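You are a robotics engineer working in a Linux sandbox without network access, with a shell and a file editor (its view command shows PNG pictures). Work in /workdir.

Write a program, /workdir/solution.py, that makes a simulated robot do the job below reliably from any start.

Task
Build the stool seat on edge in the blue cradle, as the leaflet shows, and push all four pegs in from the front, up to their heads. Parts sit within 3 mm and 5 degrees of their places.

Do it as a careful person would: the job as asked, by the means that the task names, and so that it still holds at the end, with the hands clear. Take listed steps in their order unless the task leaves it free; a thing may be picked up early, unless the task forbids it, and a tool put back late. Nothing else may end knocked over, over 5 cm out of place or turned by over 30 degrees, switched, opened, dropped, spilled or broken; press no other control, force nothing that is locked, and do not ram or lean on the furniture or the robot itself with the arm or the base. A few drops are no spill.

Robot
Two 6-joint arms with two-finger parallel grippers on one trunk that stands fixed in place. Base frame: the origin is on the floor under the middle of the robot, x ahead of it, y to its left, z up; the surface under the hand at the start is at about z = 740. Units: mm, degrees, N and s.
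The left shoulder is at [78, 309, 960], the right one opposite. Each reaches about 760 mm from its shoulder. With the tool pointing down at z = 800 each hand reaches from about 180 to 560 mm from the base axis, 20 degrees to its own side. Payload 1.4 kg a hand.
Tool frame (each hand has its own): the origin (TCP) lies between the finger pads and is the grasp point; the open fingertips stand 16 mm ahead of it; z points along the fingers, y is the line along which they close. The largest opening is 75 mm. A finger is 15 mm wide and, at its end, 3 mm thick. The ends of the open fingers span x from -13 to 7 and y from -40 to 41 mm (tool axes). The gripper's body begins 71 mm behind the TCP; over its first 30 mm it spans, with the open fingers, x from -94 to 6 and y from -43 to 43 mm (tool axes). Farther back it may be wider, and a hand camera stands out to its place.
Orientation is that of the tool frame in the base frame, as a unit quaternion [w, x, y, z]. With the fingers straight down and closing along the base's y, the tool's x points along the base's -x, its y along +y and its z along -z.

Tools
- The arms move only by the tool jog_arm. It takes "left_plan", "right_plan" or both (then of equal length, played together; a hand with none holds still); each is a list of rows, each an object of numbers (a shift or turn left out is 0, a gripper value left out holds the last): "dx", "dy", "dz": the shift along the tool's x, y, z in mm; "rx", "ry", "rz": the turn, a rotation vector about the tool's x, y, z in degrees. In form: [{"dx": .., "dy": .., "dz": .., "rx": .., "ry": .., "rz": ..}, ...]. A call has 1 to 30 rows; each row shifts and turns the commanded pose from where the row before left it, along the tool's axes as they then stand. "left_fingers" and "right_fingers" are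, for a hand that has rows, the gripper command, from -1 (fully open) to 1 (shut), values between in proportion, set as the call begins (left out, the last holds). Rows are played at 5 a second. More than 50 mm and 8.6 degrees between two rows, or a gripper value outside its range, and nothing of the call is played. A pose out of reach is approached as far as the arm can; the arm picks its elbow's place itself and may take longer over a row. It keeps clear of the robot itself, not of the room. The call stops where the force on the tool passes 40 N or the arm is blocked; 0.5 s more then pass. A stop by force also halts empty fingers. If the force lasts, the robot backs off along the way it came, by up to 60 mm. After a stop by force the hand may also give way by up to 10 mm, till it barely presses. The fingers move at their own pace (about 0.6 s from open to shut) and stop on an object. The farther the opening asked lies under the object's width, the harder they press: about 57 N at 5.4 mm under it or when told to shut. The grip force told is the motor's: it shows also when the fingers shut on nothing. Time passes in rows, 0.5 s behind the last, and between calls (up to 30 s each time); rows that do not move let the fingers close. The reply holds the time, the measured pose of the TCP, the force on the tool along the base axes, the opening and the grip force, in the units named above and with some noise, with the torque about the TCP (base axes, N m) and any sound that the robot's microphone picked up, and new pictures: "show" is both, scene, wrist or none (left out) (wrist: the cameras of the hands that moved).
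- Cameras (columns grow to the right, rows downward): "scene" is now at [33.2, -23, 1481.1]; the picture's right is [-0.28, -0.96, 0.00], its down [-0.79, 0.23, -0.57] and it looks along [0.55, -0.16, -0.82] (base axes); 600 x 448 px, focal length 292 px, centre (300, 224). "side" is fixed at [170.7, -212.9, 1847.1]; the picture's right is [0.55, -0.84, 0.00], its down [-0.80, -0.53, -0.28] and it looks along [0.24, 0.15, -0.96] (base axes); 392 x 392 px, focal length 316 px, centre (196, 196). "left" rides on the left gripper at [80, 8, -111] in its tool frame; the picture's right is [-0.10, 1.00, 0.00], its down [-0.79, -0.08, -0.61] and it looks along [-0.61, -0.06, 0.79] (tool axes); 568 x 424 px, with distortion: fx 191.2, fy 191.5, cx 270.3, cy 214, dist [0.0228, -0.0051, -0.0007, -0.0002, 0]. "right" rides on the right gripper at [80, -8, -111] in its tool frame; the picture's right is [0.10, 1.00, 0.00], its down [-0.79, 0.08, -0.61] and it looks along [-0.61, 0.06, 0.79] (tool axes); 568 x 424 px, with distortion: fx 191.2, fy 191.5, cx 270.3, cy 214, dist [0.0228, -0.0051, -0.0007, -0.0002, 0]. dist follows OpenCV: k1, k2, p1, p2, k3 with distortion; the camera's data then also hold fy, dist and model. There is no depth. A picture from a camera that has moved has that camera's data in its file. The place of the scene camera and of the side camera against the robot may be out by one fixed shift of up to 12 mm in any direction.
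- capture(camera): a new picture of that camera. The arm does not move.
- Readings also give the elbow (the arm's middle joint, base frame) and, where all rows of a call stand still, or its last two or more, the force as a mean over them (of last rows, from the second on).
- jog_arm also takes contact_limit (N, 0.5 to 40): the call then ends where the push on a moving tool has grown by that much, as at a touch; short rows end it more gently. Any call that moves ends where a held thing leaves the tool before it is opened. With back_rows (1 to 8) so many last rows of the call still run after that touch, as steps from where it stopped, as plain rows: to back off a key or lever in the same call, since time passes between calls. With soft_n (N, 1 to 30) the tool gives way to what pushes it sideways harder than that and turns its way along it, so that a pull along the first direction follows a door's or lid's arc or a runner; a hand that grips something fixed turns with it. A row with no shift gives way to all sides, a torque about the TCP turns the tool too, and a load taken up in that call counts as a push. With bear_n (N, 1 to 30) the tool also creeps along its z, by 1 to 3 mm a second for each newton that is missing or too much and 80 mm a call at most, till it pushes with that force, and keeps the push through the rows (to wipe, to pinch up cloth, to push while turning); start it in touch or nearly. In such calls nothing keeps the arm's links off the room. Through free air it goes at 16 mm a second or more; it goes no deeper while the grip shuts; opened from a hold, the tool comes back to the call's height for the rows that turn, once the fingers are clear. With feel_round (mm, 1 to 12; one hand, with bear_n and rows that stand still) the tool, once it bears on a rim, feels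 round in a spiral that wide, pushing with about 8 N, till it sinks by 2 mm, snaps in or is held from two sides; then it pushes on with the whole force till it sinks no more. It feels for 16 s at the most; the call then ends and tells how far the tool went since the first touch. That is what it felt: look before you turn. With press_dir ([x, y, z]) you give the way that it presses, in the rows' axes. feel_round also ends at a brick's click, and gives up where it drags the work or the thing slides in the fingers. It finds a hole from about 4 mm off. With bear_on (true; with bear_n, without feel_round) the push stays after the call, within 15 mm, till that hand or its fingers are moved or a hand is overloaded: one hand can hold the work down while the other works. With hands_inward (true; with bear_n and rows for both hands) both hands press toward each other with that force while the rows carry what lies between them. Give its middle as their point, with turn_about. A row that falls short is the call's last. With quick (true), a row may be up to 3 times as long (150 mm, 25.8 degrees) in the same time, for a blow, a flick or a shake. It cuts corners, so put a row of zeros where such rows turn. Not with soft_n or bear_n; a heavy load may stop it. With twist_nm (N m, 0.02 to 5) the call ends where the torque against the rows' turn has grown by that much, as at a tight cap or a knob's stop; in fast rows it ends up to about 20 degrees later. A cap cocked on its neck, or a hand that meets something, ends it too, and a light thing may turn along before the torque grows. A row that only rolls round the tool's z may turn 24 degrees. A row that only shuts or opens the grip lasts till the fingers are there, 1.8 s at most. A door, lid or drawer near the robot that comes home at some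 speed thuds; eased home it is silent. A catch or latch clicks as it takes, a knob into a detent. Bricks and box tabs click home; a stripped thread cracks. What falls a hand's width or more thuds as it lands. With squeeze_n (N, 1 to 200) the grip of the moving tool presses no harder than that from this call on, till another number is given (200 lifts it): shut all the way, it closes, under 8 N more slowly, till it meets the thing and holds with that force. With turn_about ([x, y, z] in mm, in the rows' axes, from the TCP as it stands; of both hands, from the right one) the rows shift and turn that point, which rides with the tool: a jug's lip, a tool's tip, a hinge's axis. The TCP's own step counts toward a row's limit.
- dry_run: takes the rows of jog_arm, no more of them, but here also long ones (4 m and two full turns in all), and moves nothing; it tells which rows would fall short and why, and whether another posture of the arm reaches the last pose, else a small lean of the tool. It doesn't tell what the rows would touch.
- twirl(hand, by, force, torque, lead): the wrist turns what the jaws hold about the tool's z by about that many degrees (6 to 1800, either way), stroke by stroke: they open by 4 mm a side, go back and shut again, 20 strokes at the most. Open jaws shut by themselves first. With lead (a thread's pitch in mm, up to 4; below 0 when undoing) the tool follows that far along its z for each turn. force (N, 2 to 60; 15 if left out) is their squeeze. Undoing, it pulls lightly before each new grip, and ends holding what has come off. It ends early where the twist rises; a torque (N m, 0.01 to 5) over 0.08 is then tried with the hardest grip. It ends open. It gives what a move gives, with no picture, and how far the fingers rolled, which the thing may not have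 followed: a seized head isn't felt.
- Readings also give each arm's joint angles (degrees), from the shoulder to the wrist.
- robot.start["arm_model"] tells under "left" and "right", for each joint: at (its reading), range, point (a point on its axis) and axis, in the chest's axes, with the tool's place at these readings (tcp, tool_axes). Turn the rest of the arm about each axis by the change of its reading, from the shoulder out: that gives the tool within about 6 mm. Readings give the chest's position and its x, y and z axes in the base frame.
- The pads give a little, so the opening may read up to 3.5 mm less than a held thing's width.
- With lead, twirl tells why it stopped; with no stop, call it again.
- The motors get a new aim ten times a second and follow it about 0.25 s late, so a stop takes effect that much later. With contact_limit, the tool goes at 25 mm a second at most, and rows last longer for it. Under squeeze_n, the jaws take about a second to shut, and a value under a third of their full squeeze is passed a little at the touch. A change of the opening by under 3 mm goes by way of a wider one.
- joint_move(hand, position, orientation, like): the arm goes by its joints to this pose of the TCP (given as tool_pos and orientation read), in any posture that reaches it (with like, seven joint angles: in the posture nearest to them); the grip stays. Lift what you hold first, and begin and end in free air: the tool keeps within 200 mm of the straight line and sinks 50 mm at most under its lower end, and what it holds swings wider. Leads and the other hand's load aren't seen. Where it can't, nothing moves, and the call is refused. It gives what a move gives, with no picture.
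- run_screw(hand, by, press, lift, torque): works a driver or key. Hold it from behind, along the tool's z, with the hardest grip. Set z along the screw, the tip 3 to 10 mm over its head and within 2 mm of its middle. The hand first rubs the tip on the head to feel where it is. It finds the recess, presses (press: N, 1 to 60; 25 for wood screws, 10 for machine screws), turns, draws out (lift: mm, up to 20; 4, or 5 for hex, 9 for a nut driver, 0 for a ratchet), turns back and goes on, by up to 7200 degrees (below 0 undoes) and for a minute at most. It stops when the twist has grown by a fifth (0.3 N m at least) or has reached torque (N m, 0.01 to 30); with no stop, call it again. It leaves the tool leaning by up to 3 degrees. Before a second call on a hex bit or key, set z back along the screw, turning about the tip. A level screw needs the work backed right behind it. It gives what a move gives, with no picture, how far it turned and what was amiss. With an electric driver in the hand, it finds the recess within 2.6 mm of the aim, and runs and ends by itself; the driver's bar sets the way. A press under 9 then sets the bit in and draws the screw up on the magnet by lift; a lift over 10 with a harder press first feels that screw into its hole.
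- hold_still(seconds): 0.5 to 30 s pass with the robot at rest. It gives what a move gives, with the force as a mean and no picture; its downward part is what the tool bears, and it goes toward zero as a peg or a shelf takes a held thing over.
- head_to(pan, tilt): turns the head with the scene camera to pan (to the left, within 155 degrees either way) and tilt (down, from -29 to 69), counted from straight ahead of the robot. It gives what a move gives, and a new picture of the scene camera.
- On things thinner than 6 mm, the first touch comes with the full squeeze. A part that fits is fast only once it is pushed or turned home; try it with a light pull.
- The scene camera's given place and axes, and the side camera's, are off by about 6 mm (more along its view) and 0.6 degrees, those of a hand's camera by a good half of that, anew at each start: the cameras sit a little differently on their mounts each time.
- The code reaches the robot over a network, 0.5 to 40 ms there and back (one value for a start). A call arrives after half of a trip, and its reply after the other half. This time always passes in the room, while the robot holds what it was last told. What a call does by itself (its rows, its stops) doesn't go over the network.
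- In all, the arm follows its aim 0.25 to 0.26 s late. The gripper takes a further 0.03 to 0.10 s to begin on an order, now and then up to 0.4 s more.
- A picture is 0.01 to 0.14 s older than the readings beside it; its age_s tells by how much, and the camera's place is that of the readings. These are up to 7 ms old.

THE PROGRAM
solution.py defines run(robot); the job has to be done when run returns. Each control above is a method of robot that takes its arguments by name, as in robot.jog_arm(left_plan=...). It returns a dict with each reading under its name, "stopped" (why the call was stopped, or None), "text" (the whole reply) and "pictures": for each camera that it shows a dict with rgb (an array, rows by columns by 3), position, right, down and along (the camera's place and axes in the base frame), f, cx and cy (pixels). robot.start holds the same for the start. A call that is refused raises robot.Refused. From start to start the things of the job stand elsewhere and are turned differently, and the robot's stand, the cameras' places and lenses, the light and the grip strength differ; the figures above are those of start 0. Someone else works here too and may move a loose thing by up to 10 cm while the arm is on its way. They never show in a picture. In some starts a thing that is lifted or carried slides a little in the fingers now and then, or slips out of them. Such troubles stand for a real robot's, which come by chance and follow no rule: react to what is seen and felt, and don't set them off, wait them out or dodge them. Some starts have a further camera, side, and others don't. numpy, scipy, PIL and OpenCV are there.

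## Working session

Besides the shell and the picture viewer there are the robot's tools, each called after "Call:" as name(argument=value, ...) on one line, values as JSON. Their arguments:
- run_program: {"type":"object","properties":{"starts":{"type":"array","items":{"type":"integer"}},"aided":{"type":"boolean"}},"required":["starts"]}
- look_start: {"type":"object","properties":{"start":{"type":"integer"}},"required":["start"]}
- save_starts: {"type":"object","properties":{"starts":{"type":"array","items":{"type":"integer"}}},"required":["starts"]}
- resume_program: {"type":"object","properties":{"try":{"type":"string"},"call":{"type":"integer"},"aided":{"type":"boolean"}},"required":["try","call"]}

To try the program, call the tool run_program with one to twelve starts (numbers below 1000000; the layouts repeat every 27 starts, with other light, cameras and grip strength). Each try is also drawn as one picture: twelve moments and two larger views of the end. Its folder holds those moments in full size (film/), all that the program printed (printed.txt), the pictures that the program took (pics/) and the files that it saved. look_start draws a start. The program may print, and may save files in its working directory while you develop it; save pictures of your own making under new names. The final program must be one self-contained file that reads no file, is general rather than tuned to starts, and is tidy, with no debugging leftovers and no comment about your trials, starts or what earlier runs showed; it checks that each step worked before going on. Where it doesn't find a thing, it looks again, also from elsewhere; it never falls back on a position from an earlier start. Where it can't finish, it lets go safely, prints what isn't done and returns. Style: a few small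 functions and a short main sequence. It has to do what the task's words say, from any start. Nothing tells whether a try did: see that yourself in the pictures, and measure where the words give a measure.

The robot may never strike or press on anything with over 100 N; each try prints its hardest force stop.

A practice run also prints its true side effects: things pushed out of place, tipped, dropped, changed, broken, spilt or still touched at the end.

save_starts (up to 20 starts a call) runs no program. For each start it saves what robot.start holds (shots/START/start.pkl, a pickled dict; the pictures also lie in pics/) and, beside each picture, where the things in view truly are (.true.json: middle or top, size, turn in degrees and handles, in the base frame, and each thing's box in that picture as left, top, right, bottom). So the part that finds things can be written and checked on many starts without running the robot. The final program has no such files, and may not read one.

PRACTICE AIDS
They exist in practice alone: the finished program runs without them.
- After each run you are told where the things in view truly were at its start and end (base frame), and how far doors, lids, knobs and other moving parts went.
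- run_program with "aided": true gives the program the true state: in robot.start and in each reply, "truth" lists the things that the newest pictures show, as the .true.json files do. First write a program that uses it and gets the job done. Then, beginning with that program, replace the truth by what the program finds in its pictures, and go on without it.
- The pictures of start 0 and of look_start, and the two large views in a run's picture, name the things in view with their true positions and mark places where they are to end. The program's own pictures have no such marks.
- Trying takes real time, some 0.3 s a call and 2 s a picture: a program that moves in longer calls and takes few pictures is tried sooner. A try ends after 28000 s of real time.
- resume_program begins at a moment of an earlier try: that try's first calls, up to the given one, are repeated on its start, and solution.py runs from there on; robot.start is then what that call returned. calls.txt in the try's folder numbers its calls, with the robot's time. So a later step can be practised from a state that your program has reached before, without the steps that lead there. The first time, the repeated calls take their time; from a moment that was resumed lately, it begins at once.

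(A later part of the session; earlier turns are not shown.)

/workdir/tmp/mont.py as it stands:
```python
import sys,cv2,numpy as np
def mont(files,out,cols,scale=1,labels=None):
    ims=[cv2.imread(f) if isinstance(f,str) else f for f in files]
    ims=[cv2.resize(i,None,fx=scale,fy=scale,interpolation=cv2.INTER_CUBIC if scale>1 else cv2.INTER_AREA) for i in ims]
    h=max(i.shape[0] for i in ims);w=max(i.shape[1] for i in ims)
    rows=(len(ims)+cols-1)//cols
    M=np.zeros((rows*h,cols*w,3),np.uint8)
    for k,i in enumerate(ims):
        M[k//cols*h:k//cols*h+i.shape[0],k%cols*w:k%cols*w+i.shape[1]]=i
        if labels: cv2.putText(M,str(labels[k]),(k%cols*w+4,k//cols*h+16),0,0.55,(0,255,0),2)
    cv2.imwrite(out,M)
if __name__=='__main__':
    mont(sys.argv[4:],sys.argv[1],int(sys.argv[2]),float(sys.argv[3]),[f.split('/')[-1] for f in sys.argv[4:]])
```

Call:
resume_program(try="010_start1", call=48)

```text
start 1: the program ran to its end; ended at 253 s after 94 calls; force stops 0; side effects: none; picture: runs/012_start1/film.png
truly, at the start (base frame, mm): seat slat middle [431.0, 316.0, 859.0], turned -83.0 degrees; seat slat middle [511.0, 326.0, 859.0], turned -83.0 degrees; seat slat middle [590.0, 335.0, 859.0], turned -83.0 degrees; mortised rail middle [481.0, -316.0, 764.0], turned -13.0 degrees; square peg middle [474.0, 211.0, 756.0], turned -83.0 degrees; square peg middle [448.0, -237.0, 756.0], turned -103.0 degrees; mortised rail middle [514.0, -384.0, 764.0], turned -22.0 degrees; square peg middle [573.0, 222.0, 756.0], turned -83.0 degrees; square peg middle [546.0, -258.0, 756.0], turned -103.0 degrees; seat cradle middle [507.0, -20.0, 770.0], turned -90.0 degrees; parts board middle [482.0, -311.0, 744.0], turned -103.0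 degrees; parts board middle [516.0, 281.0, 759.0], turned -83.0 degrees
truly, at the end (base frame, mm): seat slat middle [508.0, -20.0, 884.0], turned -90.0 degrees; seat slat middle [508.0, -92.0, 884.0], turned -91.0 degrees; seat slat middle [508.0, 51.0, 884.0], turned -90.0 degrees; mortised rail middle [481.0, -316.0, 764.0], turned -13.0 degrees; square peg middle [474.0, 211.0, 756.0], turned -83.0 degrees; square peg middle [448.0, -237.0, 756.0], turned -103.0 degrees; mortised rail middle [508.0, -20.0, 789.0], turned 90.0 degrees; square peg middle [573.0, 222.0, 756.0], turned -83.0 degrees; square peg middle [546.0, -258.0, 756.0], turned -103.0 degrees; seat cradle middle [507.0, -20.0, 770.0], turned -90.0 degrees; parts board middle [515.0, 281.0, 759.0], turned -83.0 degrees; seat leaflet middle [788.0, -52.0, 873.0], turned -93.0 degrees; parts board middle [482.0, -311.0, 744.0], turned -103.0 degrees
middle slat 2.8 left [ -4.   0. -25.] [431. 316. 859.]
  miss [-0.2 -0.9  0.7 -0.3 -0.1 -0.4]
  grip change [ 4.2 -0.2  0.8  0.9  2.   1.5]
SNAP middle call 12
  middle slat: gap 8.4 aside 1.6 [-1.8 -1.  37.4 -0.1 -0.1  0.1]
  middle slat: gap 2.6 aside 2.3 [-0.4  0.  31.6  0.1  0.7  2.2]
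  middle slat: gap 2.2 aside 1.5 [ 1.5 -0.5 31.2  0.2 -0.   0.1]
  middle slat: gap 2.9 aside 0.5 [ 0.7 -0.3 31.9 -0.1  0.4 -0.4]
push [-1.9 -0.3 27.2 -0.2 -1.5  0.3] [-0.2, -0.6, 4.3] []
push [-5.1 -1.6 26.9  0.6 -4.  -0.6] [-3.7, 0.4, 7.3] []
push [-4.5 -2.2 26.7  1.1 -3.5 -0.9] [-4.3, 0.0, 8.3] []
push [-6.1 -2.1 26.8  1.1 -4.1 -1.1] [-0.9, -0.3, 6.5] []
seat [-6.06 -2.05 26.77  1.11 -4.05 -1.14]
right slat 4.7 left [-12.5   0.  -11. ] [511. 326. 859.]
  miss [ 0.6  0.3  5.1  0.  -1.2 -0.1]
  miss [ 0.5  1.2  2.1  0.2 -0.1 -0.3]
  grip change [ 0.1 -1.4  0.6  0.  -1.3 -1.6]
SNAP right call 46
  right slat: gap 5.0 aside 0.6 [ 0.5 -0.1 34.  -0.2  0.2  1.4]
  right slat: gap -1.2 aside 1.2 [ 1.5  0.3 27.8  0.3  0.2  0.3]
  right slat: gap -1.2 aside 0.5 [-0.3  0.7 27.8 -0.1 -0.1  0.5]
push [-0.3  0.7 26.6 -0.4 -0.6  0.6] [-0.4, -0.6, 2.3] []
push [-0.5  1.1 26.4 -0.8 -1.2  1.9] [-2.2, -1.1, 5.7] []
push [-1.8  1.6 26.3 -1.2 -1.7  1. ] [-2.9, 0.7, 6.2] []
push [-2.8  1.9 26.6 -1.4 -1.9  1.1] [-1.4, -1.6, 5.4] []
seat [-2.79  1.94 26.57 -1.4  -1.92  1.05]
left slat 1.6 left [ -8.   0. -23.] [590. 335. 859.]
  miss [-2.1  0.1  1.5  0.1 -1.6 -0.2]
  miss [-1.1  0.4  1.3 -0.1 -0.9 -0.4]
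  grip change [ 0.8  0.  -0.2  0.3  0.8  0.3]
SNAP left call 78
  left slat: gap 6.8 aside 3.9 [ 0.1  2.7 35.7  0.7 -0.2  1.7]
  left slat: gap 0.4 aside 0.2 [ 0.1  0.  29.4 -0.  -0.  -0.3]
push [-0.6 -0.3 27.2  0.1 -0.2  0.9] [-2.4, 1.1, 6.5] []
push [-2.7 -0.2 26.7 -0.1 -1.7  1.7] [-4.7, 0.9, 7.0] []
push [-3.6 -0.1 20.9 -0.  -1.9  3.1] [-0.5, -0.3, 5.0] []
push [-4.1  0.2 18.4 -0.2 -2.1  3.3] [-1.2, -0.2, 4.5] []
seat [-4.05  0.19 18.39 -0.21 -2.07  3.28]
SNAP slats call 94
```

```bash
cd /workdir/runs/012_start1; grep -n -A60 "^7 " fits.txt | grep -v call | head -48; python3 - <<'E'
import sys,cv2; sys.path[:0]=['/workdir/tmp']
from mont import mont
mont([cv2.imread(f'ov/{n:03d}.jpg')[:420,250:1100][::-1,::-1].copy() for n in(4,9,10,13,14,37)],'/workdir/tmp/m.png',2,1.1)
E
```

```text
40:7 fixed q0.63 w506 [-0.1  0.2  0.1 -0.  -0.1  0.1]
41:7 part q0.73 w412 [ 0.1  0.1  0.1 -0.1 -0.4 -0.1]
42:7 held q0.73 w181 [-2.3 -0.   3.4 -3.3  2.  -0.5]
44-     l e=[-0.05  0.32 -0.7   0.64  0.12 -0.02] side=[ 1  1  1 -1  1 -1] run=[0.8 1.  1.9 3.4 0.8 2.3] -> [ 1.4 -0.4 -0.1]
46-8 fixed q0.68 w455 [ 0.3  0.3  0.  -0.   0.1  0.2]
47-8 part q0.73 w411 [-0.1 -0.   0.  -0.   0.1  0. ]
48-8 held q0.72 w180 [-2.3 -0.   3.5 -3.4  1.8 -0.5]
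50-     l e=[-0.03 -0.1   0.03 -0.04 -0.14  0.1 ] side=[ 1  1  1 -1  1 -1] run=[0.8 1.  0.8 1.5 0.8 0.8] -> [ 0.1 -0.3  0.7]
52-9 fixed q0.65 w466 [ 0.   0.1  0.1 -0.   0.   0. ]
53-9 part q0.70 w412 [ 0.1 -0.   0.  -0.  -0.2 -0.1]
54-9 held q0.71 w181 [-2.3 -0.1  3.7 -3.   2.  -0.3]
56-     l e=[ 0.11 -0.2  -0.1  -0.05  0.44 -0.04] side=[ 1  1  1 -1  1 -1] run=[0.  1.  0.5 1.5 0.  0. ] -> [ 0.5 -0.3  3. ]
58-10 fixed q0.66 w433 [0.1 0.7 1.  0.  0.2 0.1]
59-10 part q0.78 w417 [-0.1 -0.2 -0.1  0.1  0.6  0.2]
60-10 held q0.72 w162 [-2.2 -0.   3.3 -3.6  1.2 -0.7]
62-     l e=[ 0.38 -0.98  0.04  0.07  1.24 -0.77] side=[ 1  1  1 -1  1 -1] run=[0.  1.3 0.5 1.9 0.  0. ] -> [-0.4  0.3  9.2]
64-11 fixed q0.67 w434 [ 0.4  1.4  1.3 -0.2 -0.1  0.1]
65-11 part q0.73 w418 [ 0.1  0.1 -0.  -0.  -0.  -0.1]
66-11 held q0.67 w170 [-1.7 -0.4  2.2 -2.6 -0.4  0.1]
68-     l e=[ 0.38 -1.24 -0.21  0.57  1.25 -0.96] side=[ 1  1  1 -1  1 -1] run=[0.  1.6 0.6 2.2 0.  0. ] -> [-0.2  0.2 11.7]
70-12 fixed q0.67 w446 [ 0.1  1.8  1.7 -0.4 -0.  -0. ]
71-12 part q0.74 w425 [ 0.  -0.  -0.   0.   0.1  0. ]
72-12 held q0.73 w169 [-2.1 -0.1  3.5 -2.2  1.1 -0.1]
74-     l e=[ 0.36 -0.85  0.32 -0.17  0.66 -0.54] side=[ 1  1  1 -1  1 -1] run=[0.  0.8 0.3 1.1 0.  0. ] -> [-1.5 -0.4  6.6]
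76-13 fixed q0.69 w441 [-0.3  0.9  0.7 -0.2 -0.   0.1]
77-13 part q0.75 w421 [-0.  -0.1 -0.1  0.   0.3  0.1]
78-13 held q0.77 w172 [-2.3 -0.   3.9 -2.1  1.7 -0.1]
81-     l e=[-0.14 -0.09  0.05 -0.79 -0.09 -0.05] side=[ 1 -1  1  1  1  1] run=[5.7 9.8 8.8 3.6 4.9 3.9] -> [ 1.8 -0.7  2.5]
83-14 fixed q0.49 w639 [-0.8 -0.6 -0.6  0.  -0.1 -0. ]
84-14 part q0.37 w219 [ 3.9  1.2 -0.5 -0.6 -0.6 -0.1]
87-     l e=[-0.13 -1.57  0.09  0.13 -0.1  -0.12] side=[-1 -1  1 -1 -1 -1] run=[52.1 14.5 51.4 51.7 38.4 21.2] -> [1.5 0.6 8.1]
89-15 fixed q0.64 w95 [ 0.5 -1.8  0.1  0.4  0.1 -0.1]
90-15 part q0.84 w173 [ 1.4 -0.5  4.4  0.1 -0.3  0.1]
92-     l e=[ 0.21  0.06 -0.07  0.23  0.12 -0.02] side=[-1  1 -1  1 -1 -1] run=[ 0.8 11.4 11.2  0.9  1.2  0. ] -> [-0.  -1.1 -0.9]
94-16 fixed q0.72 w34 [-1.1  0.2  0.3 -0.1 -0.2 -0.1]
95-16 part q0.74 w200 [ 0.7 -1.6  0.4 -0.1 -0.2  0.1]
97-     l e=[ 0.25  0.53 -0.13 -0.53  0.36  0.05] side=[-1  1 -1  1 -1 -1] run=[0.8 7.3 9.1 1.4 0.8 0.8] -> [ 0.7 -0.9 -1.2]
99-17 fixed q0.00 w0 [0. 0. 0. 0. 0. 0.]
100-17 part q0.74 w181 [-3.9 -1.5  0.4  0.1  1.1  0. ]
102-     l e=[-0.23  0.09  0.23 -0.2  -0.37  0.1 ] side=[-1  1 -1  1 -1 -1] run=[0.8 1.4 1.8 2.7 0.8 0.8] -> [-1.2  0.6 -1.1]
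```

View /workdir/tmp/m.png

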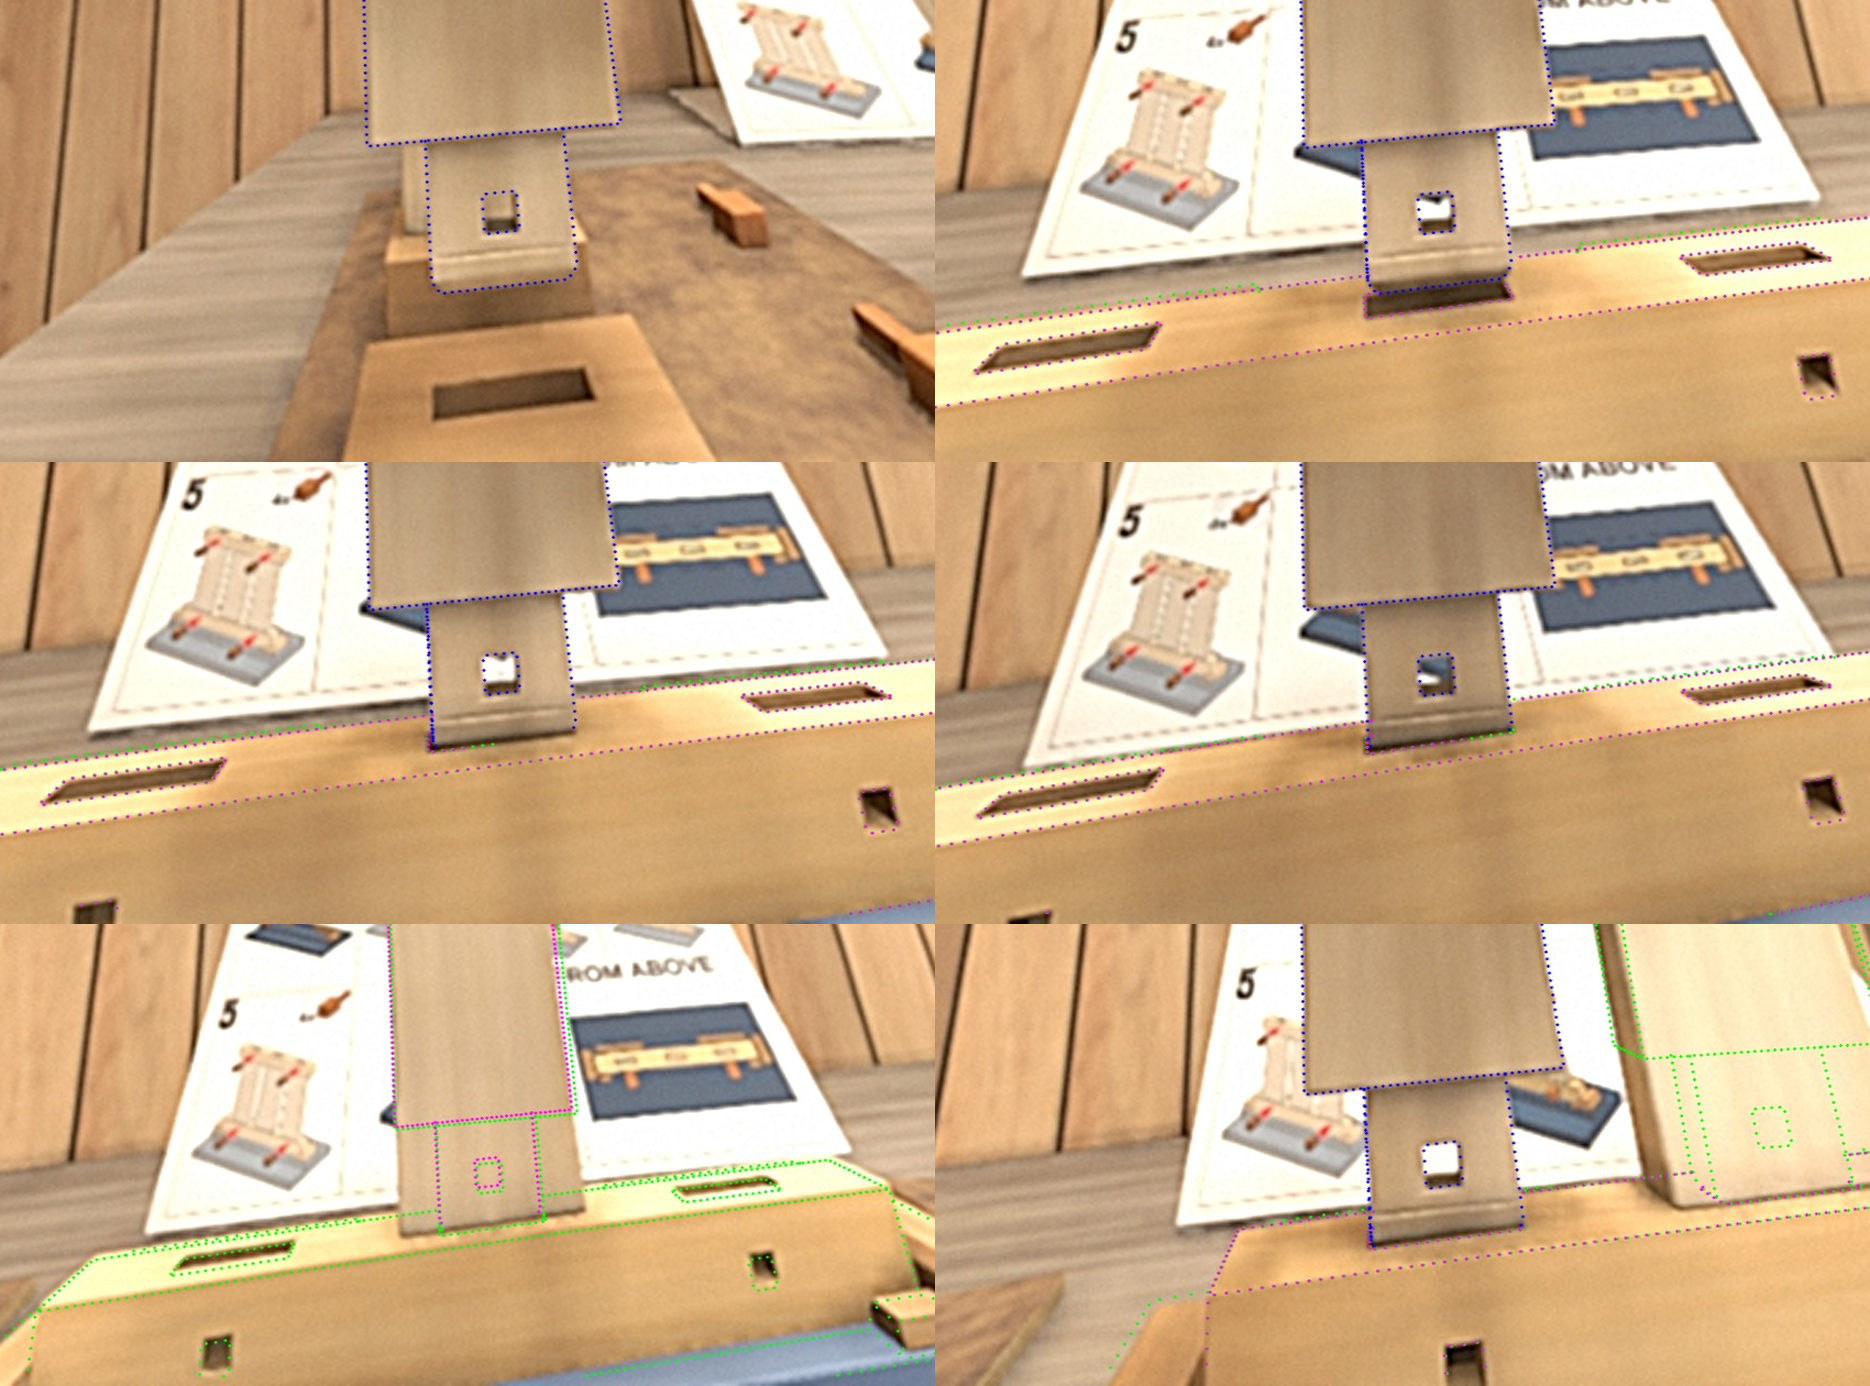

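```bash
cd /workdir && ls && wc -l src/*.py dev/*.py && cat src/a_geometry.py src/b_shapes.py
```

```text
dev
pics
runs
shots
solution.py
src
start0
tmp
    68 src/a_geometry.py
    84 src/b_shapes.py
   131 src/c_tracker.py
   231 src/d_arm.py
   133 src/e_bench.py
    32 src/f_joints.py
    96 src/g_grasps.py
   133 src/h_steps.py
    30 dev/base0.py
    19 dev/base1.py
    30 dev/base2.py
     8 dev/build.py
    71 dev/dbg.py
    18 dev/fake.py
    27 dev/geo0.py
    27 dev/kin0.py
   908 dev/lib.py
    28 dev/replay.py
   131 dev/trk.py
   130 dev/vis0.py
    14 dev/x1.py
    13 dev/x2.py
  2362 total
"""Builds the stool seat on edge in the cradle: rail, three slats, top rail, four pegs.

Every part is found and tracked by fitting the edges of its model to the camera pictures. The
arms are soft and their readings inexact, so each arm is calibrated on the cradle as it works,
and every part is lined up by sight before it is pushed home. Units: mm, degrees, N.
"""
import itertools

import cv2
import numpy as np
from numpy.linalg import inv, norm, solve
from scipy.spatial import ConvexHull, cKDTree
from scipy.spatial.transform import Rotation

RNG = np.random.default_rng(0)
EYE = np.eye(4)
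UP = np.array([0., 0., 1.])
SIDES = (-1, 1)


class Setback(Exception):
    """A step did not work out; the job goes on from what the cameras then show."""


# ---------------------------------------------------------------- poses

def pose(position=(0, 0, 0), axes=EYE[:3, :3]):
    T = np.eye(4)
    T[:3, :3], T[:3, 3] = axes, position
    return T


def twist(v):
    """The pose of a shift v[:3] and a rotation vector v[3:]."""
    return pose(v[:3], cv2.Rodrigues(np.radians(np.array(v[3:], float)))[0])


def untwist(T):
    return np.r_[T[:3, 3], Rotation.from_matrix(T[:3, :3]).as_rotvec(degrees=True)]


def shift(x=0, y=0, z=0):
    return pose((x, y, z))


def turn(x=0, y=0, z=0):
    return twist((0, 0, 0, x, y, z))


def apply(T, points):
    return np.asarray(points, float) @ T[:3, :3].T + T[:3, 3]


def adjoint(T):
    """Turns small twists in the frame T into twists in the frame that T is given in."""
    A = np.zeros((6, 6))
    A[:3, :3] = A[3:, 3:] = T[:3, :3]
    A[:3, 3:] = np.radians(np.cross(T[:3, 3], T[:3, :3].T).T)
    return A


def spread(*sigmas):
    """The covariance of a twist, from six deviations or one for shifts and one for turns."""
    return np.diag(np.repeat(np.square(sigmas, dtype=float), 6 // len(sigmas)))


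def box(x0, x1, y0, y1, z0, z1):
    return list(itertools.product((x0, x1), (y0, y1), (z0, z1)))


# ---------------------------------------------------------------- models of the things

class Shape:
    """Convex solids and flat marks, with points sampled along their edges."""

    def __init__(self, solids, marks=(), spacing=2.5):
        solids = [np.array(corners, float) for corners in solids]
        self.bounds = [(v.min(0), v.max(0)) for v in solids]
        self.hulls, edges = [], []
        for v in solids:
            planes = ConvexHull(v).equations
            planes = planes[np.unique(planes.round(4) + 0., axis=0, return_index=True)[1]]
            on = np.abs(v @ planes[:, :3].T + planes[:, 3]) < 1e-3
            self.hulls.append(planes)
            edges += [(v[i], v[j], planes[on[i] & on[j]]) for i in range(len(v)) for j in range(i)
                      if (on[i] & on[j]).sum() == 2]
        for line, normal in marks:
            line, plane = np.array(line, float), np.r_[normal, -np.dot(normal, line[0])]
            edges += [(a, b, np.array([plane, plane])) for a, b in zip(line, line[1:])]
        samples = [(a + (b - a) * (k + .5) / n, (b - a) / n, faces, number)
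                   for number, (a, b, faces) in enumerate(edges)
                   for n in [int(norm(b - a) / spacing)] for k in range(n)]
        self.points, self.steps, self.faces, self.edge = map(np.array, zip(*samples))
        bend = (self.faces[:, 0, :3] * self.faces[:, 1, :3]).sum(1)
        self.blunt = (bend > .5) & (bend < .9999)

    def hides(self, eye, points):
        """Which of the points the solids hide from the eye."""
        hidden = np.zeros(len(points), bool)
        for planes in self.hulls:
            rate = (points - eye) @ planes[:, :3].T + 1e-9
            t = -(planes[:, :3] @ eye + planes[:, 3] + .3) / rate
            hidden |= np.where(rate < 0, t, 0).max(1) < np.where(rate > 0, t, 1).min(1).clip(None, 1)
        return hidden


def opening(axis, level, centre, half):
    """The rim of a rectangular hole in the face that lies at that level along the axis."""
    rim = np.array([(-1, -1), (1, -1), (1, 1), (-1, 1), (-1, -1)]) * half + centre
    return np.insert(rim.astype(float), axis, level, axis=1), np.sign(level) * np.eye(3)[axis]


def tapered(axis, *sections):
    """The corners of a bar along the axis; a section is its level and two half widths."""
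    return [np.insert(np.array([a * u, b * v], float), axis, level)
            for level, u, v in sections for a in SIDES for b in SIDES]


def cradle_solids():
    solids = [box(-70, 67, -140, 140, 0, 16.4), box(-23.4, 29, -135, 135, 16.4, 29)]
    for s in SIDES:
        solids.append([(x, s * y, z) for y in (40.4, 110.8) for x, z in
                       ((13.6, 29), (24.3, 29), (24.3, 55.3), (16.6, 55.3), (13.6, 52.3))])
        solids.append([(x, s * y, z) for x in (-18.9, 20.9) for y, z in
                       ((116.8, 29), (134.1, 29), (134.1, 45.5), (120.8, 45.5), (116.8, 42.5))])
        solids.append([(x, s * y, z) for y in (98.8, 115.2) for x, z in
                       ((-12.1, 29), (-21.9, 29), (-21.9, 36.3), (-14.1, 36.3), (-12.1, 34.3))])
    return [np.add(solid, (-.7, 0, 4.8)) for solid in solids]


# In the cradle's axes: x from the front to the back, y along the rails, z up.
PITCH = 72
CRADLE = Shape(cradle_solids(), spacing=3)
RAIL = Shape([box(-12, 12, -115, 115, -15, 15)],
             [opening(2, 15 * s, (0, y), (4.25, 15.25)) for s in SIDES for y in (-PITCH, 0, PITCH)]
             + [opening(0, 12 * s, (y, 0), (3.4, 3.4)) for s in SIDES for y in (-PITCH, PITCH)], 2)
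SLAT = Shape([box(-7, 7, -27, 27, -79.5, 79.5)]
             + [tapered(2, (79.5 * s, 4, 15), (106 * s, 4, 15), (109 * s, 2.25, 13.25)) for s in SIDES],
             [opening(0, 4 * s, (0, z), (3.65, 3.65)) for s in SIDES for z in (-95, 95)], 1.5)
PEG = Shape([box(-22.5, -.7, -6.8, 6.8, -6.8, 6.8), tapered(0, (-.7, 3, 3), (19.5, 3, 3), (22.5, 1.5, 1.5))],
            spacing=1)
SOCKET = Shape([box(-15, 15, -33, 33, -110, -80)])
FLIPS = [EYE, turn(x=180), turn(y=180), turn(z=180)]
SYMMETRIES = {RAIL: FLIPS, SLAT: FLIPS, PEG: [turn(x=a) for a in (0, 90, 180, 270)]}

# In the tool's axes; a finger's y counts from its pad.
FINGER_OUTLINE = np.array([(-62, 3.7, -40), (-6.5, -.5, 14), (6.9, .2, 16), (4, 5.1, 13),
                           (4, 6.35, -2), (3, 13.2, -18), (2, 25.8, -45)])
FINGER_SECTIONS = np.array([(16, -7, 6, 3), (-2, -23, 5, 6.5), (-45, -66, 3, 26), (-68, -86, 2, 31)])
FINGERS = [Shape([[(x, s * y, z) for z, x0, x1, thick in FINGER_SECTIONS for x in (x0, x1) for y in (0, thick)]],
                 spacing=20) for s in SIDES]
PALM = Shape([box(-94, 6, -45, 45, -101, -62), box(-76, -12, -32, 32, -170, -101)], spacing=20)
```

```bash
cd /workdir && cat src/c_tracker.py src/d_arm.py
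```

```text
# ---------------------------------------------------------------- fitting models to pictures

def sharpened(image):
    """The picture, crisped up as far as it takes to give all cameras about the same sharpness."""
    def slopes(picture, blur):
        return np.hypot(*np.gradient(cv2.GaussianBlur(picture.mean(2), (0, 0), blur)))

    detail, broad, fine = image - cv2.GaussianBlur(image, (0, 0), 1.3), slopes(image, 2), slopes(image, .5)
    edges = (broad > np.percentile(broad, 95)) & (fine >= .9 * cv2.dilate(fine, np.ones((3, 3))))
    return (image + float(np.clip(2.4 * (2.8 - np.median(fine[edges] / broad[edges])), 0, 2.5)) * detail).clip(0)


class View:
    """A picture, its camera's pose T and the bodies that are known to block its sight."""

    def __init__(self, picture):
        self.image = sharpened(picture['rgb'].astype(np.float32) / 255)
        self.raw = picture['rgb']  #dbg
        axes = np.column_stack([picture[key] for key in ('right', 'down', 'along')])
        self.T = pose(picture['position'], Rotation.from_matrix(axes).as_matrix())
        self.focal = np.array([picture['f'], picture.get('fy', picture['f'])])
        self.centre = np.array([picture['cx'], picture['cy']])
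        self.distortion = picture.get('dist', [0] * 5)
        self.blockers = []

    def project(self, points):
        p = apply(inv(self.T), points)
        depth = np.maximum(p[..., 2], 1e-3)
        x, y = p[..., 0] / depth, p[..., 1] / depth
        k1, k2, p1, p2, k3 = self.distortion
        r = np.minimum(x * x + y * y, 4.5)
        g = 1 + r * (k1 + r * (k2 + r * k3))
        return np.stack([x * g + 2 * p1 * x * y + p2 * (r + 2 * x * x),
                         y * g + 2 * p2 * x * y + p1 * (r + 2 * y * y)], -1) * self.focal + self.centre

    def frames(self, pixels):
        return ((pixels > 3) & (pixels < np.array(self.image.shape[1::-1]) - 4)).all(-1)


def outline(view, bodies, others):
    """The bodies' visible edge points, with their pixels, normals in the picture and weights."""
    eye, found = view.T[:3, 3], []
    for number, (shape, T) in enumerate(bodies):
        facing = shape.faces @ np.r_[apply(inv(T), eye), 1] > 0
        keep = facing.any(1) & ~(facing.all(1) & shape.blunt)
        found.append((apply(T, shape.points[keep]), shape.steps[keep] @ T[:3, :3].T, shape.edge[keep] + 1000 * number))
    points, steps, edge = map(np.concatenate, zip(*found))
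    seen = view.frames(view.project(points))
    for shape, T in [*bodies, *others, *view.blockers]:
        back = inv(T)
        seen[seen] = ~shape.hides(apply(back, eye), apply(back, points[seen]))
    points, steps, edge = points[seen], steps[seen], edge[seen]
    pixels = view.project(points)
    along = view.project(points + steps / 2) - view.project(points - steps / 2)
    length = norm(along, axis=1) + 1e-9
    normals, weights = along[:, ::-1] * [-1, 1] / length[:, None], np.minimum(length / 3, 1.3)
    a, b = cKDTree(pixels).query_pairs(4, output_type='ndarray').T
    blurred = ((edge[a] != edge[b]) & (np.abs((normals[a] * normals[b]).sum(1)) > .8)
               & (np.abs(((pixels[a] - pixels[b]) * normals[a]).sum(1)) < 2.2))
    weights[np.r_[a[blurred], b[blurred]]] *= .25
    return points, pixels, normals, weights


def nearest_edges(view, pixels, normals, reach):
    """For each half-pixel offset along each normal: the nearest edge in the picture and its strength."""
    offsets = np.arange(-reach - 1.5, reach + 1.6, .5)
    profile = 0
    for aside in (-1.2, 0, 1.2):
        spots = (pixels + aside * normals[:, ::-1] * [-1, 1])[:, None] + offsets[:, None] * normals[:, None]
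        profile += cv2.remap(view.image, spots.astype(np.float32), None, cv2.INTER_CUBIC,
                             borderMode=cv2.BORDER_REPLICATE) / 3
    change = profile[:, 4:] - profile[:, :-4]
    slope = norm(change - .5 * change.mean(2, keepdims=True), axis=2)
    a, b, c, offsets = slope[:, :-2], slope[:, 1:-1], slope[:, 2:], offsets[3:-3]
    contrast = 14.3 * b / (profile[:, 3:-3].mean(2) + .05)
    peak = (b >= a) & (b > c) & (contrast > .3)
    place = np.where(peak, offsets + .25 * (a - c) / np.minimum(a - 2 * b + c, -1e-9), 1e3)
    strength = np.where(peak, contrast ** 2 / (contrast ** 2 + 1), 0)
    rows, index = np.arange(len(pixels))[:, None], np.arange(len(offsets))
    below = np.maximum.accumulate(np.where(peak, index, 0), 1)
    above = np.minimum.accumulate(np.where(peak, index, index[-1])[:, ::-1], 1)[:, ::-1]
    pull = [strength[rows, i] / (1 + (place[rows, i] - offsets) ** 2) for i in (below, above)]
    best = np.where(pull[0] > pull[1], below, above)
    return place[rows, best], strength[rows, best]


class Fit:
    """The motion that lays bodies on their edges in a view, given its covariance in some frame.

    move: that motion, in the world; twist and cov: the same in the frame, and what is left unsure;
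    weight: how much edge should be visible; quality: the share of it that was found.
    """

    def __init__(self, view, bodies, frame, cov, others=(), guesses=200):
        basis, u = np.linalg.cholesky(cov), np.zeros(6)
        self.quality, self.weight, information = 0, 0, np.eye(6)
        for count, scale in ((guesses, 1), (guesses // 5 + 1, .25), (1, 0), (1, 0)):
            move = frame @ twist(basis @ u) @ inv(frame)
            points, pixels, normals, weights = outline(view, [(s, move @ T) for s, T in bodies], others)
            if len(points) < 8:
                break
            self.weight = weights.sum()
            if count > 1 and len(points) > 400:
                some = RNG.choice(len(points), 400, replace=False)
                points, pixels, normals, weights = points[some], pixels[some], normals[some], weights[some]
            nudged = [view.project(points + .01 * (b[:3] + np.cross(np.radians(b[3:]), points)))
                      for b in (adjoint(shift(*(move @ frame)[:3, 3] - frame[:3, 3]) @ frame) @ basis).T]
            J = 100 * ((np.array(nudged) - pixels) * normals).sum(2).T
            tries = RNG.normal(size=(count, 6)) * scale * (np.arange(count) > 0)[:, None]
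            reach = int(np.clip(4 + 2.5 * scale * np.percentile(norm(J, axis=1), 80), 4, 45))
            u, self.quality, information = descend(u, tries, J, weights, *nearest_edges(view, pixels, normals, reach))
        self.twist, self.cov = basis @ u, basis @ inv(information) @ basis.T
        self.move = frame @ twist(self.twist) @ inv(frame)


def descend(u, tries, J, weights, place, strength):
    """Robust least squares from many starting points at once; gives the best of them."""
    rows, middle = np.arange(len(J)), place.shape[1] // 2
    JJ = (J[:, :, None] * J[:, None]).reshape(len(J), -1)
    for width in (4, 3, 2.5, 2, 1.5, 1.2, 1, .8, .8) if len(tries) > 1 else (.8, .7, .6, .6):
        offsets = tries @ J.T
        i = np.clip(np.rint(2 * offsets) + middle, 0, 2 * middle).astype(int)
        miss = place[rows, i] - offsets
        match = weights * strength[rows, i] / (1 + (miss / width) ** 2)
        w = match / (width ** 2 + miss ** 2)
        information = (w @ JJ).reshape(-1, 6, 6) + np.eye(6)
        tries = tries + solve(information, ((w * miss) @ J - tries - u)[..., None])[..., 0]
    best = np.argmax(match.sum(1) - .5 * ((tries + u) ** 2).sum(1))
    return u + tries[best], match[best].sum() / weights.sum(), information[best]


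# ---------------------------------------------------------------- the arms

OPEN = 75
DRAG = np.array([.45, 1.8, 1., 1.5, 1.05, .9])  # how far each joint trails its aim, to begin with
RUN_UP = .8  # a joint stops repeatably only after this much travel in one direction

# An arm's errors: per joint an offset, a backlash, a sag and a passing error; a shift of its base;
# a twist of its tool.
OFFSET, BACKLASH, SAG, PASSING, BASE, TOOL = (slice(a, b) for a, b in
                                              ((0, 6), (6, 12), (12, 18), (18, 24), (24, 27), (27, 33)))
ERROR_SIZES = np.r_[[2] * 6, [.25] * 6, [.7] * 6, [.1, .12, .12, .25, .25, .25], [8] * 3, [1] * 3, [.4] * 3]


def finger_points():
    points = []
    for z in (16, 11, 5, -2, -10, -20, -31, -43, -55, -68):
        x0, x1, thick = (np.interp(-z, -FINGER_SECTIONS[:, 0], column) for column in FINGER_SECTIONS.T[1:])
        points += [(x, y, z) for x in np.linspace(x0, x1, int((x1 - x0) / 11) + 2) for y in (0, thick)]
    return np.array(points)


# The hand as balls (x, y, z, radius): palm, motor and the camera's rod.
FINGER_POINTS = finger_points()
HAND_BALLS = np.array([(x, y, -86, 18) for x in (-80, -56, -32, -8) for y in (-30, -10, 10, 30)]
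                      + [(-44, 0, -120, 35), (-44, 0, -155, 38), (10, 0, -130, 14), (35, 0, -130, 14),
                         (60, 0, -125, 14)])


def with_radius(points, radius):
    return np.c_[points, np.full(len(points), radius)]


def eased(path):
    """The path without its first point, and slowing down at its end."""
    path = list(path)
    for k in range(2):
        if np.abs(path[-1] - path[-2]).max() > .6:
            path.insert(-1, .3 * path[-2] + .7 * path[-1])
    return path[1:]


class Arm:
    """One arm. Joint angles q and poses are true ones, as far as its errors have been learned."""

    def __init__(self, robot, name):
        self.robot, self.name = robot, name
        start, model = robot.start, robot.start['arm_model'][name]
        chest = pose(start['chest position'], Rotation.from_matrix(np.transpose(start['chest axes'])).as_matrix())
        self.used = np.diff(model['range'])[:, 0] > 0
        self.zero, self.limits, pivots, axes = (np.array(model[key])[self.used] for key in ('at', 'range', 'point', 'axis'))
        self.pivots, self.axes = apply(chest, pivots), axes @ chest[:3, :3].T / norm(axes, axis=1)[:, None]
        self.screws = np.zeros((6, 4, 4))
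        self.screws[:, :3, :3] = np.cross(np.eye(3), self.axes[:, None])
        self.screws[:, :3, 3] = np.cross(self.pivots, self.axes)
        self.rest = chest @ pose(model['tcp'], Rotation.from_matrix(np.transpose(model['tool_axes'])).as_matrix())
        self.errors, self.cov = np.zeros(len(ERROR_SIZES)), np.diag(ERROR_SIZES ** 2)
        self.side, self.bias, self.drag = np.zeros(6), np.zeros(6), DRAG.copy()
        self.read(start)
        self.aim = self.reading.copy()
        self.mount = inv(self.chain(self.reading)[0]) @ View(start['pictures'][name]).T
        self.held, self.grip, self.grip_cov = None, EYE, None

    def chain(self, q):
        """The tool's pose, the joints' pivots, and the tool's twist (own axes) per degree of each joint."""
        angles = np.radians(q - self.zero)[:, None, None]
        turns = EYE + np.sin(angles) * self.screws + (1 - np.cos(angles)) * (self.screws @ self.screws)
        links = np.array(list(itertools.accumulate(turns, np.matmul)))
        T = links[-1] @ self.rest
        pivots = (links[:, :3, :3] @ self.pivots[..., None])[..., 0] + links[:, :3, 3]
        axes = (links[:, :3, :3] @ self.axes[..., None])[..., 0] @ T[:3, :3]
        return T, pivots, np.hstack([np.radians(np.cross(axes, (T[:3, 3] - pivots) @ T[:3, :3])), axes]).T

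    def invert(self, goal, q):
        """The joint angles nearest to q for that pose of the bare chain, and by how much they miss it."""
        scale = np.array([1, 1, 1, 3, 3, 3])
        for _ in range(25):
            T, _, J = self.chain(q)
            step = inv(T) @ goal
            miss = np.r_[step[:3, 3], np.degrees(cv2.Rodrigues(step[:3, :3])[0][:, 0])] * scale
            J = J * scale[:, None]
            change = solve(J.T @ J + .01 * np.eye(6), J.T @ miss)
            before, q = q, np.clip(q + change / max(1, np.abs(change).max() / 25), *self.limits.T)
            if np.abs(q - before).max() < 1e-3:
                break
        return q, norm(miss)

    def read(self, reply):
        w, *xyz = reply[self.name + '_orientation']
        T = pose(reply[self.name + '_tool_pos'], Rotation.from_quat([*xyz, w]).as_matrix())
        self.reading = self.invert(T, np.array(reply[self.name + '_joint angles'])[self.used])[0]
        self.width = reply[self.name + '_width']

    def error_terms(self, q):
        """The matrix that turns the error parameters into errors of the joint angles."""
        T, _, J = self.chain(q)
        load = T[2, :3] @ (J[:3] + np.radians(np.cross(J[3:].T, [-40, 0, -90])).T) / 5
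        return np.hstack([np.eye(6), np.diag(self.side), np.diag(load), np.eye(6), np.zeros((6, 9))])

    @property
    def q(self):
        return self.reading + self.error_terms(self.reading) @ self.errors

    def place(self, q):
        return shift(*self.errors[BASE]) @ self.chain(q)[0] @ twist(self.errors[TOOL])

    @property
    def T(self):
        return self.place(self.q)

    def reach(self, T, near=None):
        """The joint angles for a pose of the tool, or None where it is out of reach."""
        goal = shift(*-self.errors[BASE]) @ T @ inv(twist(self.errors[TOOL]))
        if near is None:
            wrist, rest = (apply(P, (-44, 0, -170)) - self.pivots[0] for P in (goal, self.rest))
            swing = np.degrees(np.arctan2(wrist[1], wrist[0]) - np.arctan2(rest[1], rest[0]))
            near = np.r_[self.zero[0] + swing * self.axes[0, 2], 20, 80, 20, 90, 0]
        q, miss = self.invert(goal, near)
        return q if miss < .3 and self.leeway(q) > 0 else None

    def leeway(self, q):
        """How far the joints are from the ends of their useful ranges."""
        return min((q - self.limits[:, 0]).min(), (self.limits[:, 1] - q).min()) - 2.5

    def sensitivity(self):
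        """The tool's twist per unit of each error parameter."""
        T, _, J = self.chain(self.q)
        H = J @ self.error_terms(self.reading)
        H[:3, BASE], H[:, TOOL] = T[:3, :3].T, np.eye(6)
        return H

    def doubt(self):
        H = self.sensitivity()
        return H @ self.cov @ H.T

    def calibrate(self, fit):
        """Takes in a fit of fixed things that was made in the tool's frame with self.doubt()."""
        doubt = self.doubt()
        gain = self.cov @ self.sensitivity().T @ inv(doubt)
        self.errors += gain @ untwist(inv(twist(fit.twist)))
        self.cov -= gain @ (doubt - fit.cov) @ gain.T

    def forget(self, share):
        """Lets the passing errors fade by that share."""
        keep = np.ones(len(self.errors))
        keep[PASSING] = 1 - share
        self.errors *= keep
        self.cov = self.cov * keep * keep[:, None] + np.diag((1 - keep ** 2) * ERROR_SIZES ** 2)

    def hand_balls(self, width, T, fine=False):
        """The hand at pose T as balls (x, y, z, radius)."""
        points = np.vstack([(FINGER_POINTS + (0, width / 2, 0)) * (1, s, 1) for s in SIDES])
        fingers = with_radius(points, 0) if fine else with_radius(points[::5], 6)
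        balls = np.vstack([fingers, HAND_BALLS, [*self.mount[:3, 3] + (3, 0, -6), 20]])
        return np.c_[apply(T, balls[:, :3]), balls[:, 3]]

    def balls(self, q, width=None, load=True, fine=False):
        """The arm from the elbow on, its hand and its load as balls."""
        T, pivots = self.place(q), self.chain(q)[1] + self.errors[BASE]
        balls = [self.hand_balls(self.width if width is None else width, T, fine),
                 with_radius(np.vstack([np.linspace(pivots[2], pivots[3], 6), pivots[4]]), 48)]
        if load and self.held:
            balls.append(with_radius(apply(T @ self.grip, self.held.shape.points[::5 if fine else 20]), 0))
        return np.vstack(balls)

    def play(self, aims, **options):
        """Sends the motors through these joint aims. Tells whether all of it was played."""
        poses, rows = [self.chain(self.aim)[0]], []
        for a, b in zip([self.aim, *aims], aims):
            step = untwist(inv(poses[-1]) @ self.chain(b)[0])
            count = int(max(norm(step[:3]) / 45, norm(step[3:]) / 7.5)) + 1
            poses += [self.chain(q)[0] for q in np.linspace(a, b, count + 1)[1:]]
        for a, b in zip(poses, poses[1:]):
            rows.append(dict(zip(('dx', 'dy', 'dz', 'rx', 'ry', 'rz'), untwist(inv(a) @ b).tolist())))
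        for first in range(0, len(rows), 30):
            reply = self.robot.jog_arm(**{self.name + '_plan': rows[first:first + 30]}, **options)
            self.read(reply)
            if reply['stopped'] or any('out of reach' in key for key in reply):
                self.aim, self.bias, self.side = self.reading.copy(), np.zeros(6), np.zeros(6)
                print('!! short', reply['stopped'], [k for k in reply if 'reach' in k])  #dbg
                return False
        self.aim = aims[-1]
        return True

    def follow(self, path, free=True, push=0):
        """Moves through true joint angles, leading each joint by its drag. In free air that is learned."""
        aims, last, run = [], self.q, np.zeros(6)
        path = eased([last, *path])
        for q in path:
            side = np.where(np.abs(q - last) > .05, np.sign(q - last), self.side)
            run = np.where(side == self.side, run, 0) + np.abs(q - last)
            self.side, last = side, q
            aims.append(q - self.error_terms(q) @ self.errors + self.bias + side * self.drag)
        travel = np.abs(path[-1] - self.q).max()
        done = self.play(aims + [aims[-1] + push])
        jlog(self, path, run, free)  #dbg
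        if done and free:
            surprise = np.clip(self.aim - self.reading - self.bias - self.side * self.drag, -1.5, 1.5) * (run > .6)
            self.bias += .45 * surprise
            self.drag += .2 * surprise * self.side
        self.forget(min(1, (.15 if free else .6) + travel / 20))
        return done

    def line(self, goal, step=12):
        """The joint path that takes the tool straight to the goal."""
        start, path = self.T, [self.q]
        change = untwist(inv(start) @ goal)
        count = int(max(norm(change[:3]) / step, norm(change[3:]) / 4)) + 1
        for k in range(count):
            path.append(self.reach(start @ twist(change * (k + 1) / count), path[-1]))
            if path[-1] is None:
                raise Setback(f'the {self.name} hand does not reach far enough')
        return path[1:]

    def slide(self, offset, **options):
        return self.follow(self.line(shift(*offset) @ self.T), **options)

    def settle(self, goal, way, back=8):
        """Stops exactly at the goal, each joint arriving as it would go on along the way."""
        start = self.line(shift(*-back * way) @ goal)
        end = self.reach(goal, start[-1])
        if end is None:
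            raise Setback(f'the {self.name} hand does not reach far enough')
        step = end - start[-1]
        side = np.where((np.abs(step) > .1) | (self.side == 0), np.copysign(1, step), self.side)
        run_up = np.linspace(end - side * np.maximum(np.abs(step), RUN_UP), end, 5)
        return self.follow([*start[:-1], run_up[0], run_up[0], *run_up])

    def fingers(self, width):
        self.play([self.aim] * 4, **{self.name + '_fingers': float(np.clip(1 - 2 * width / OPEN, -1, 1))})
```

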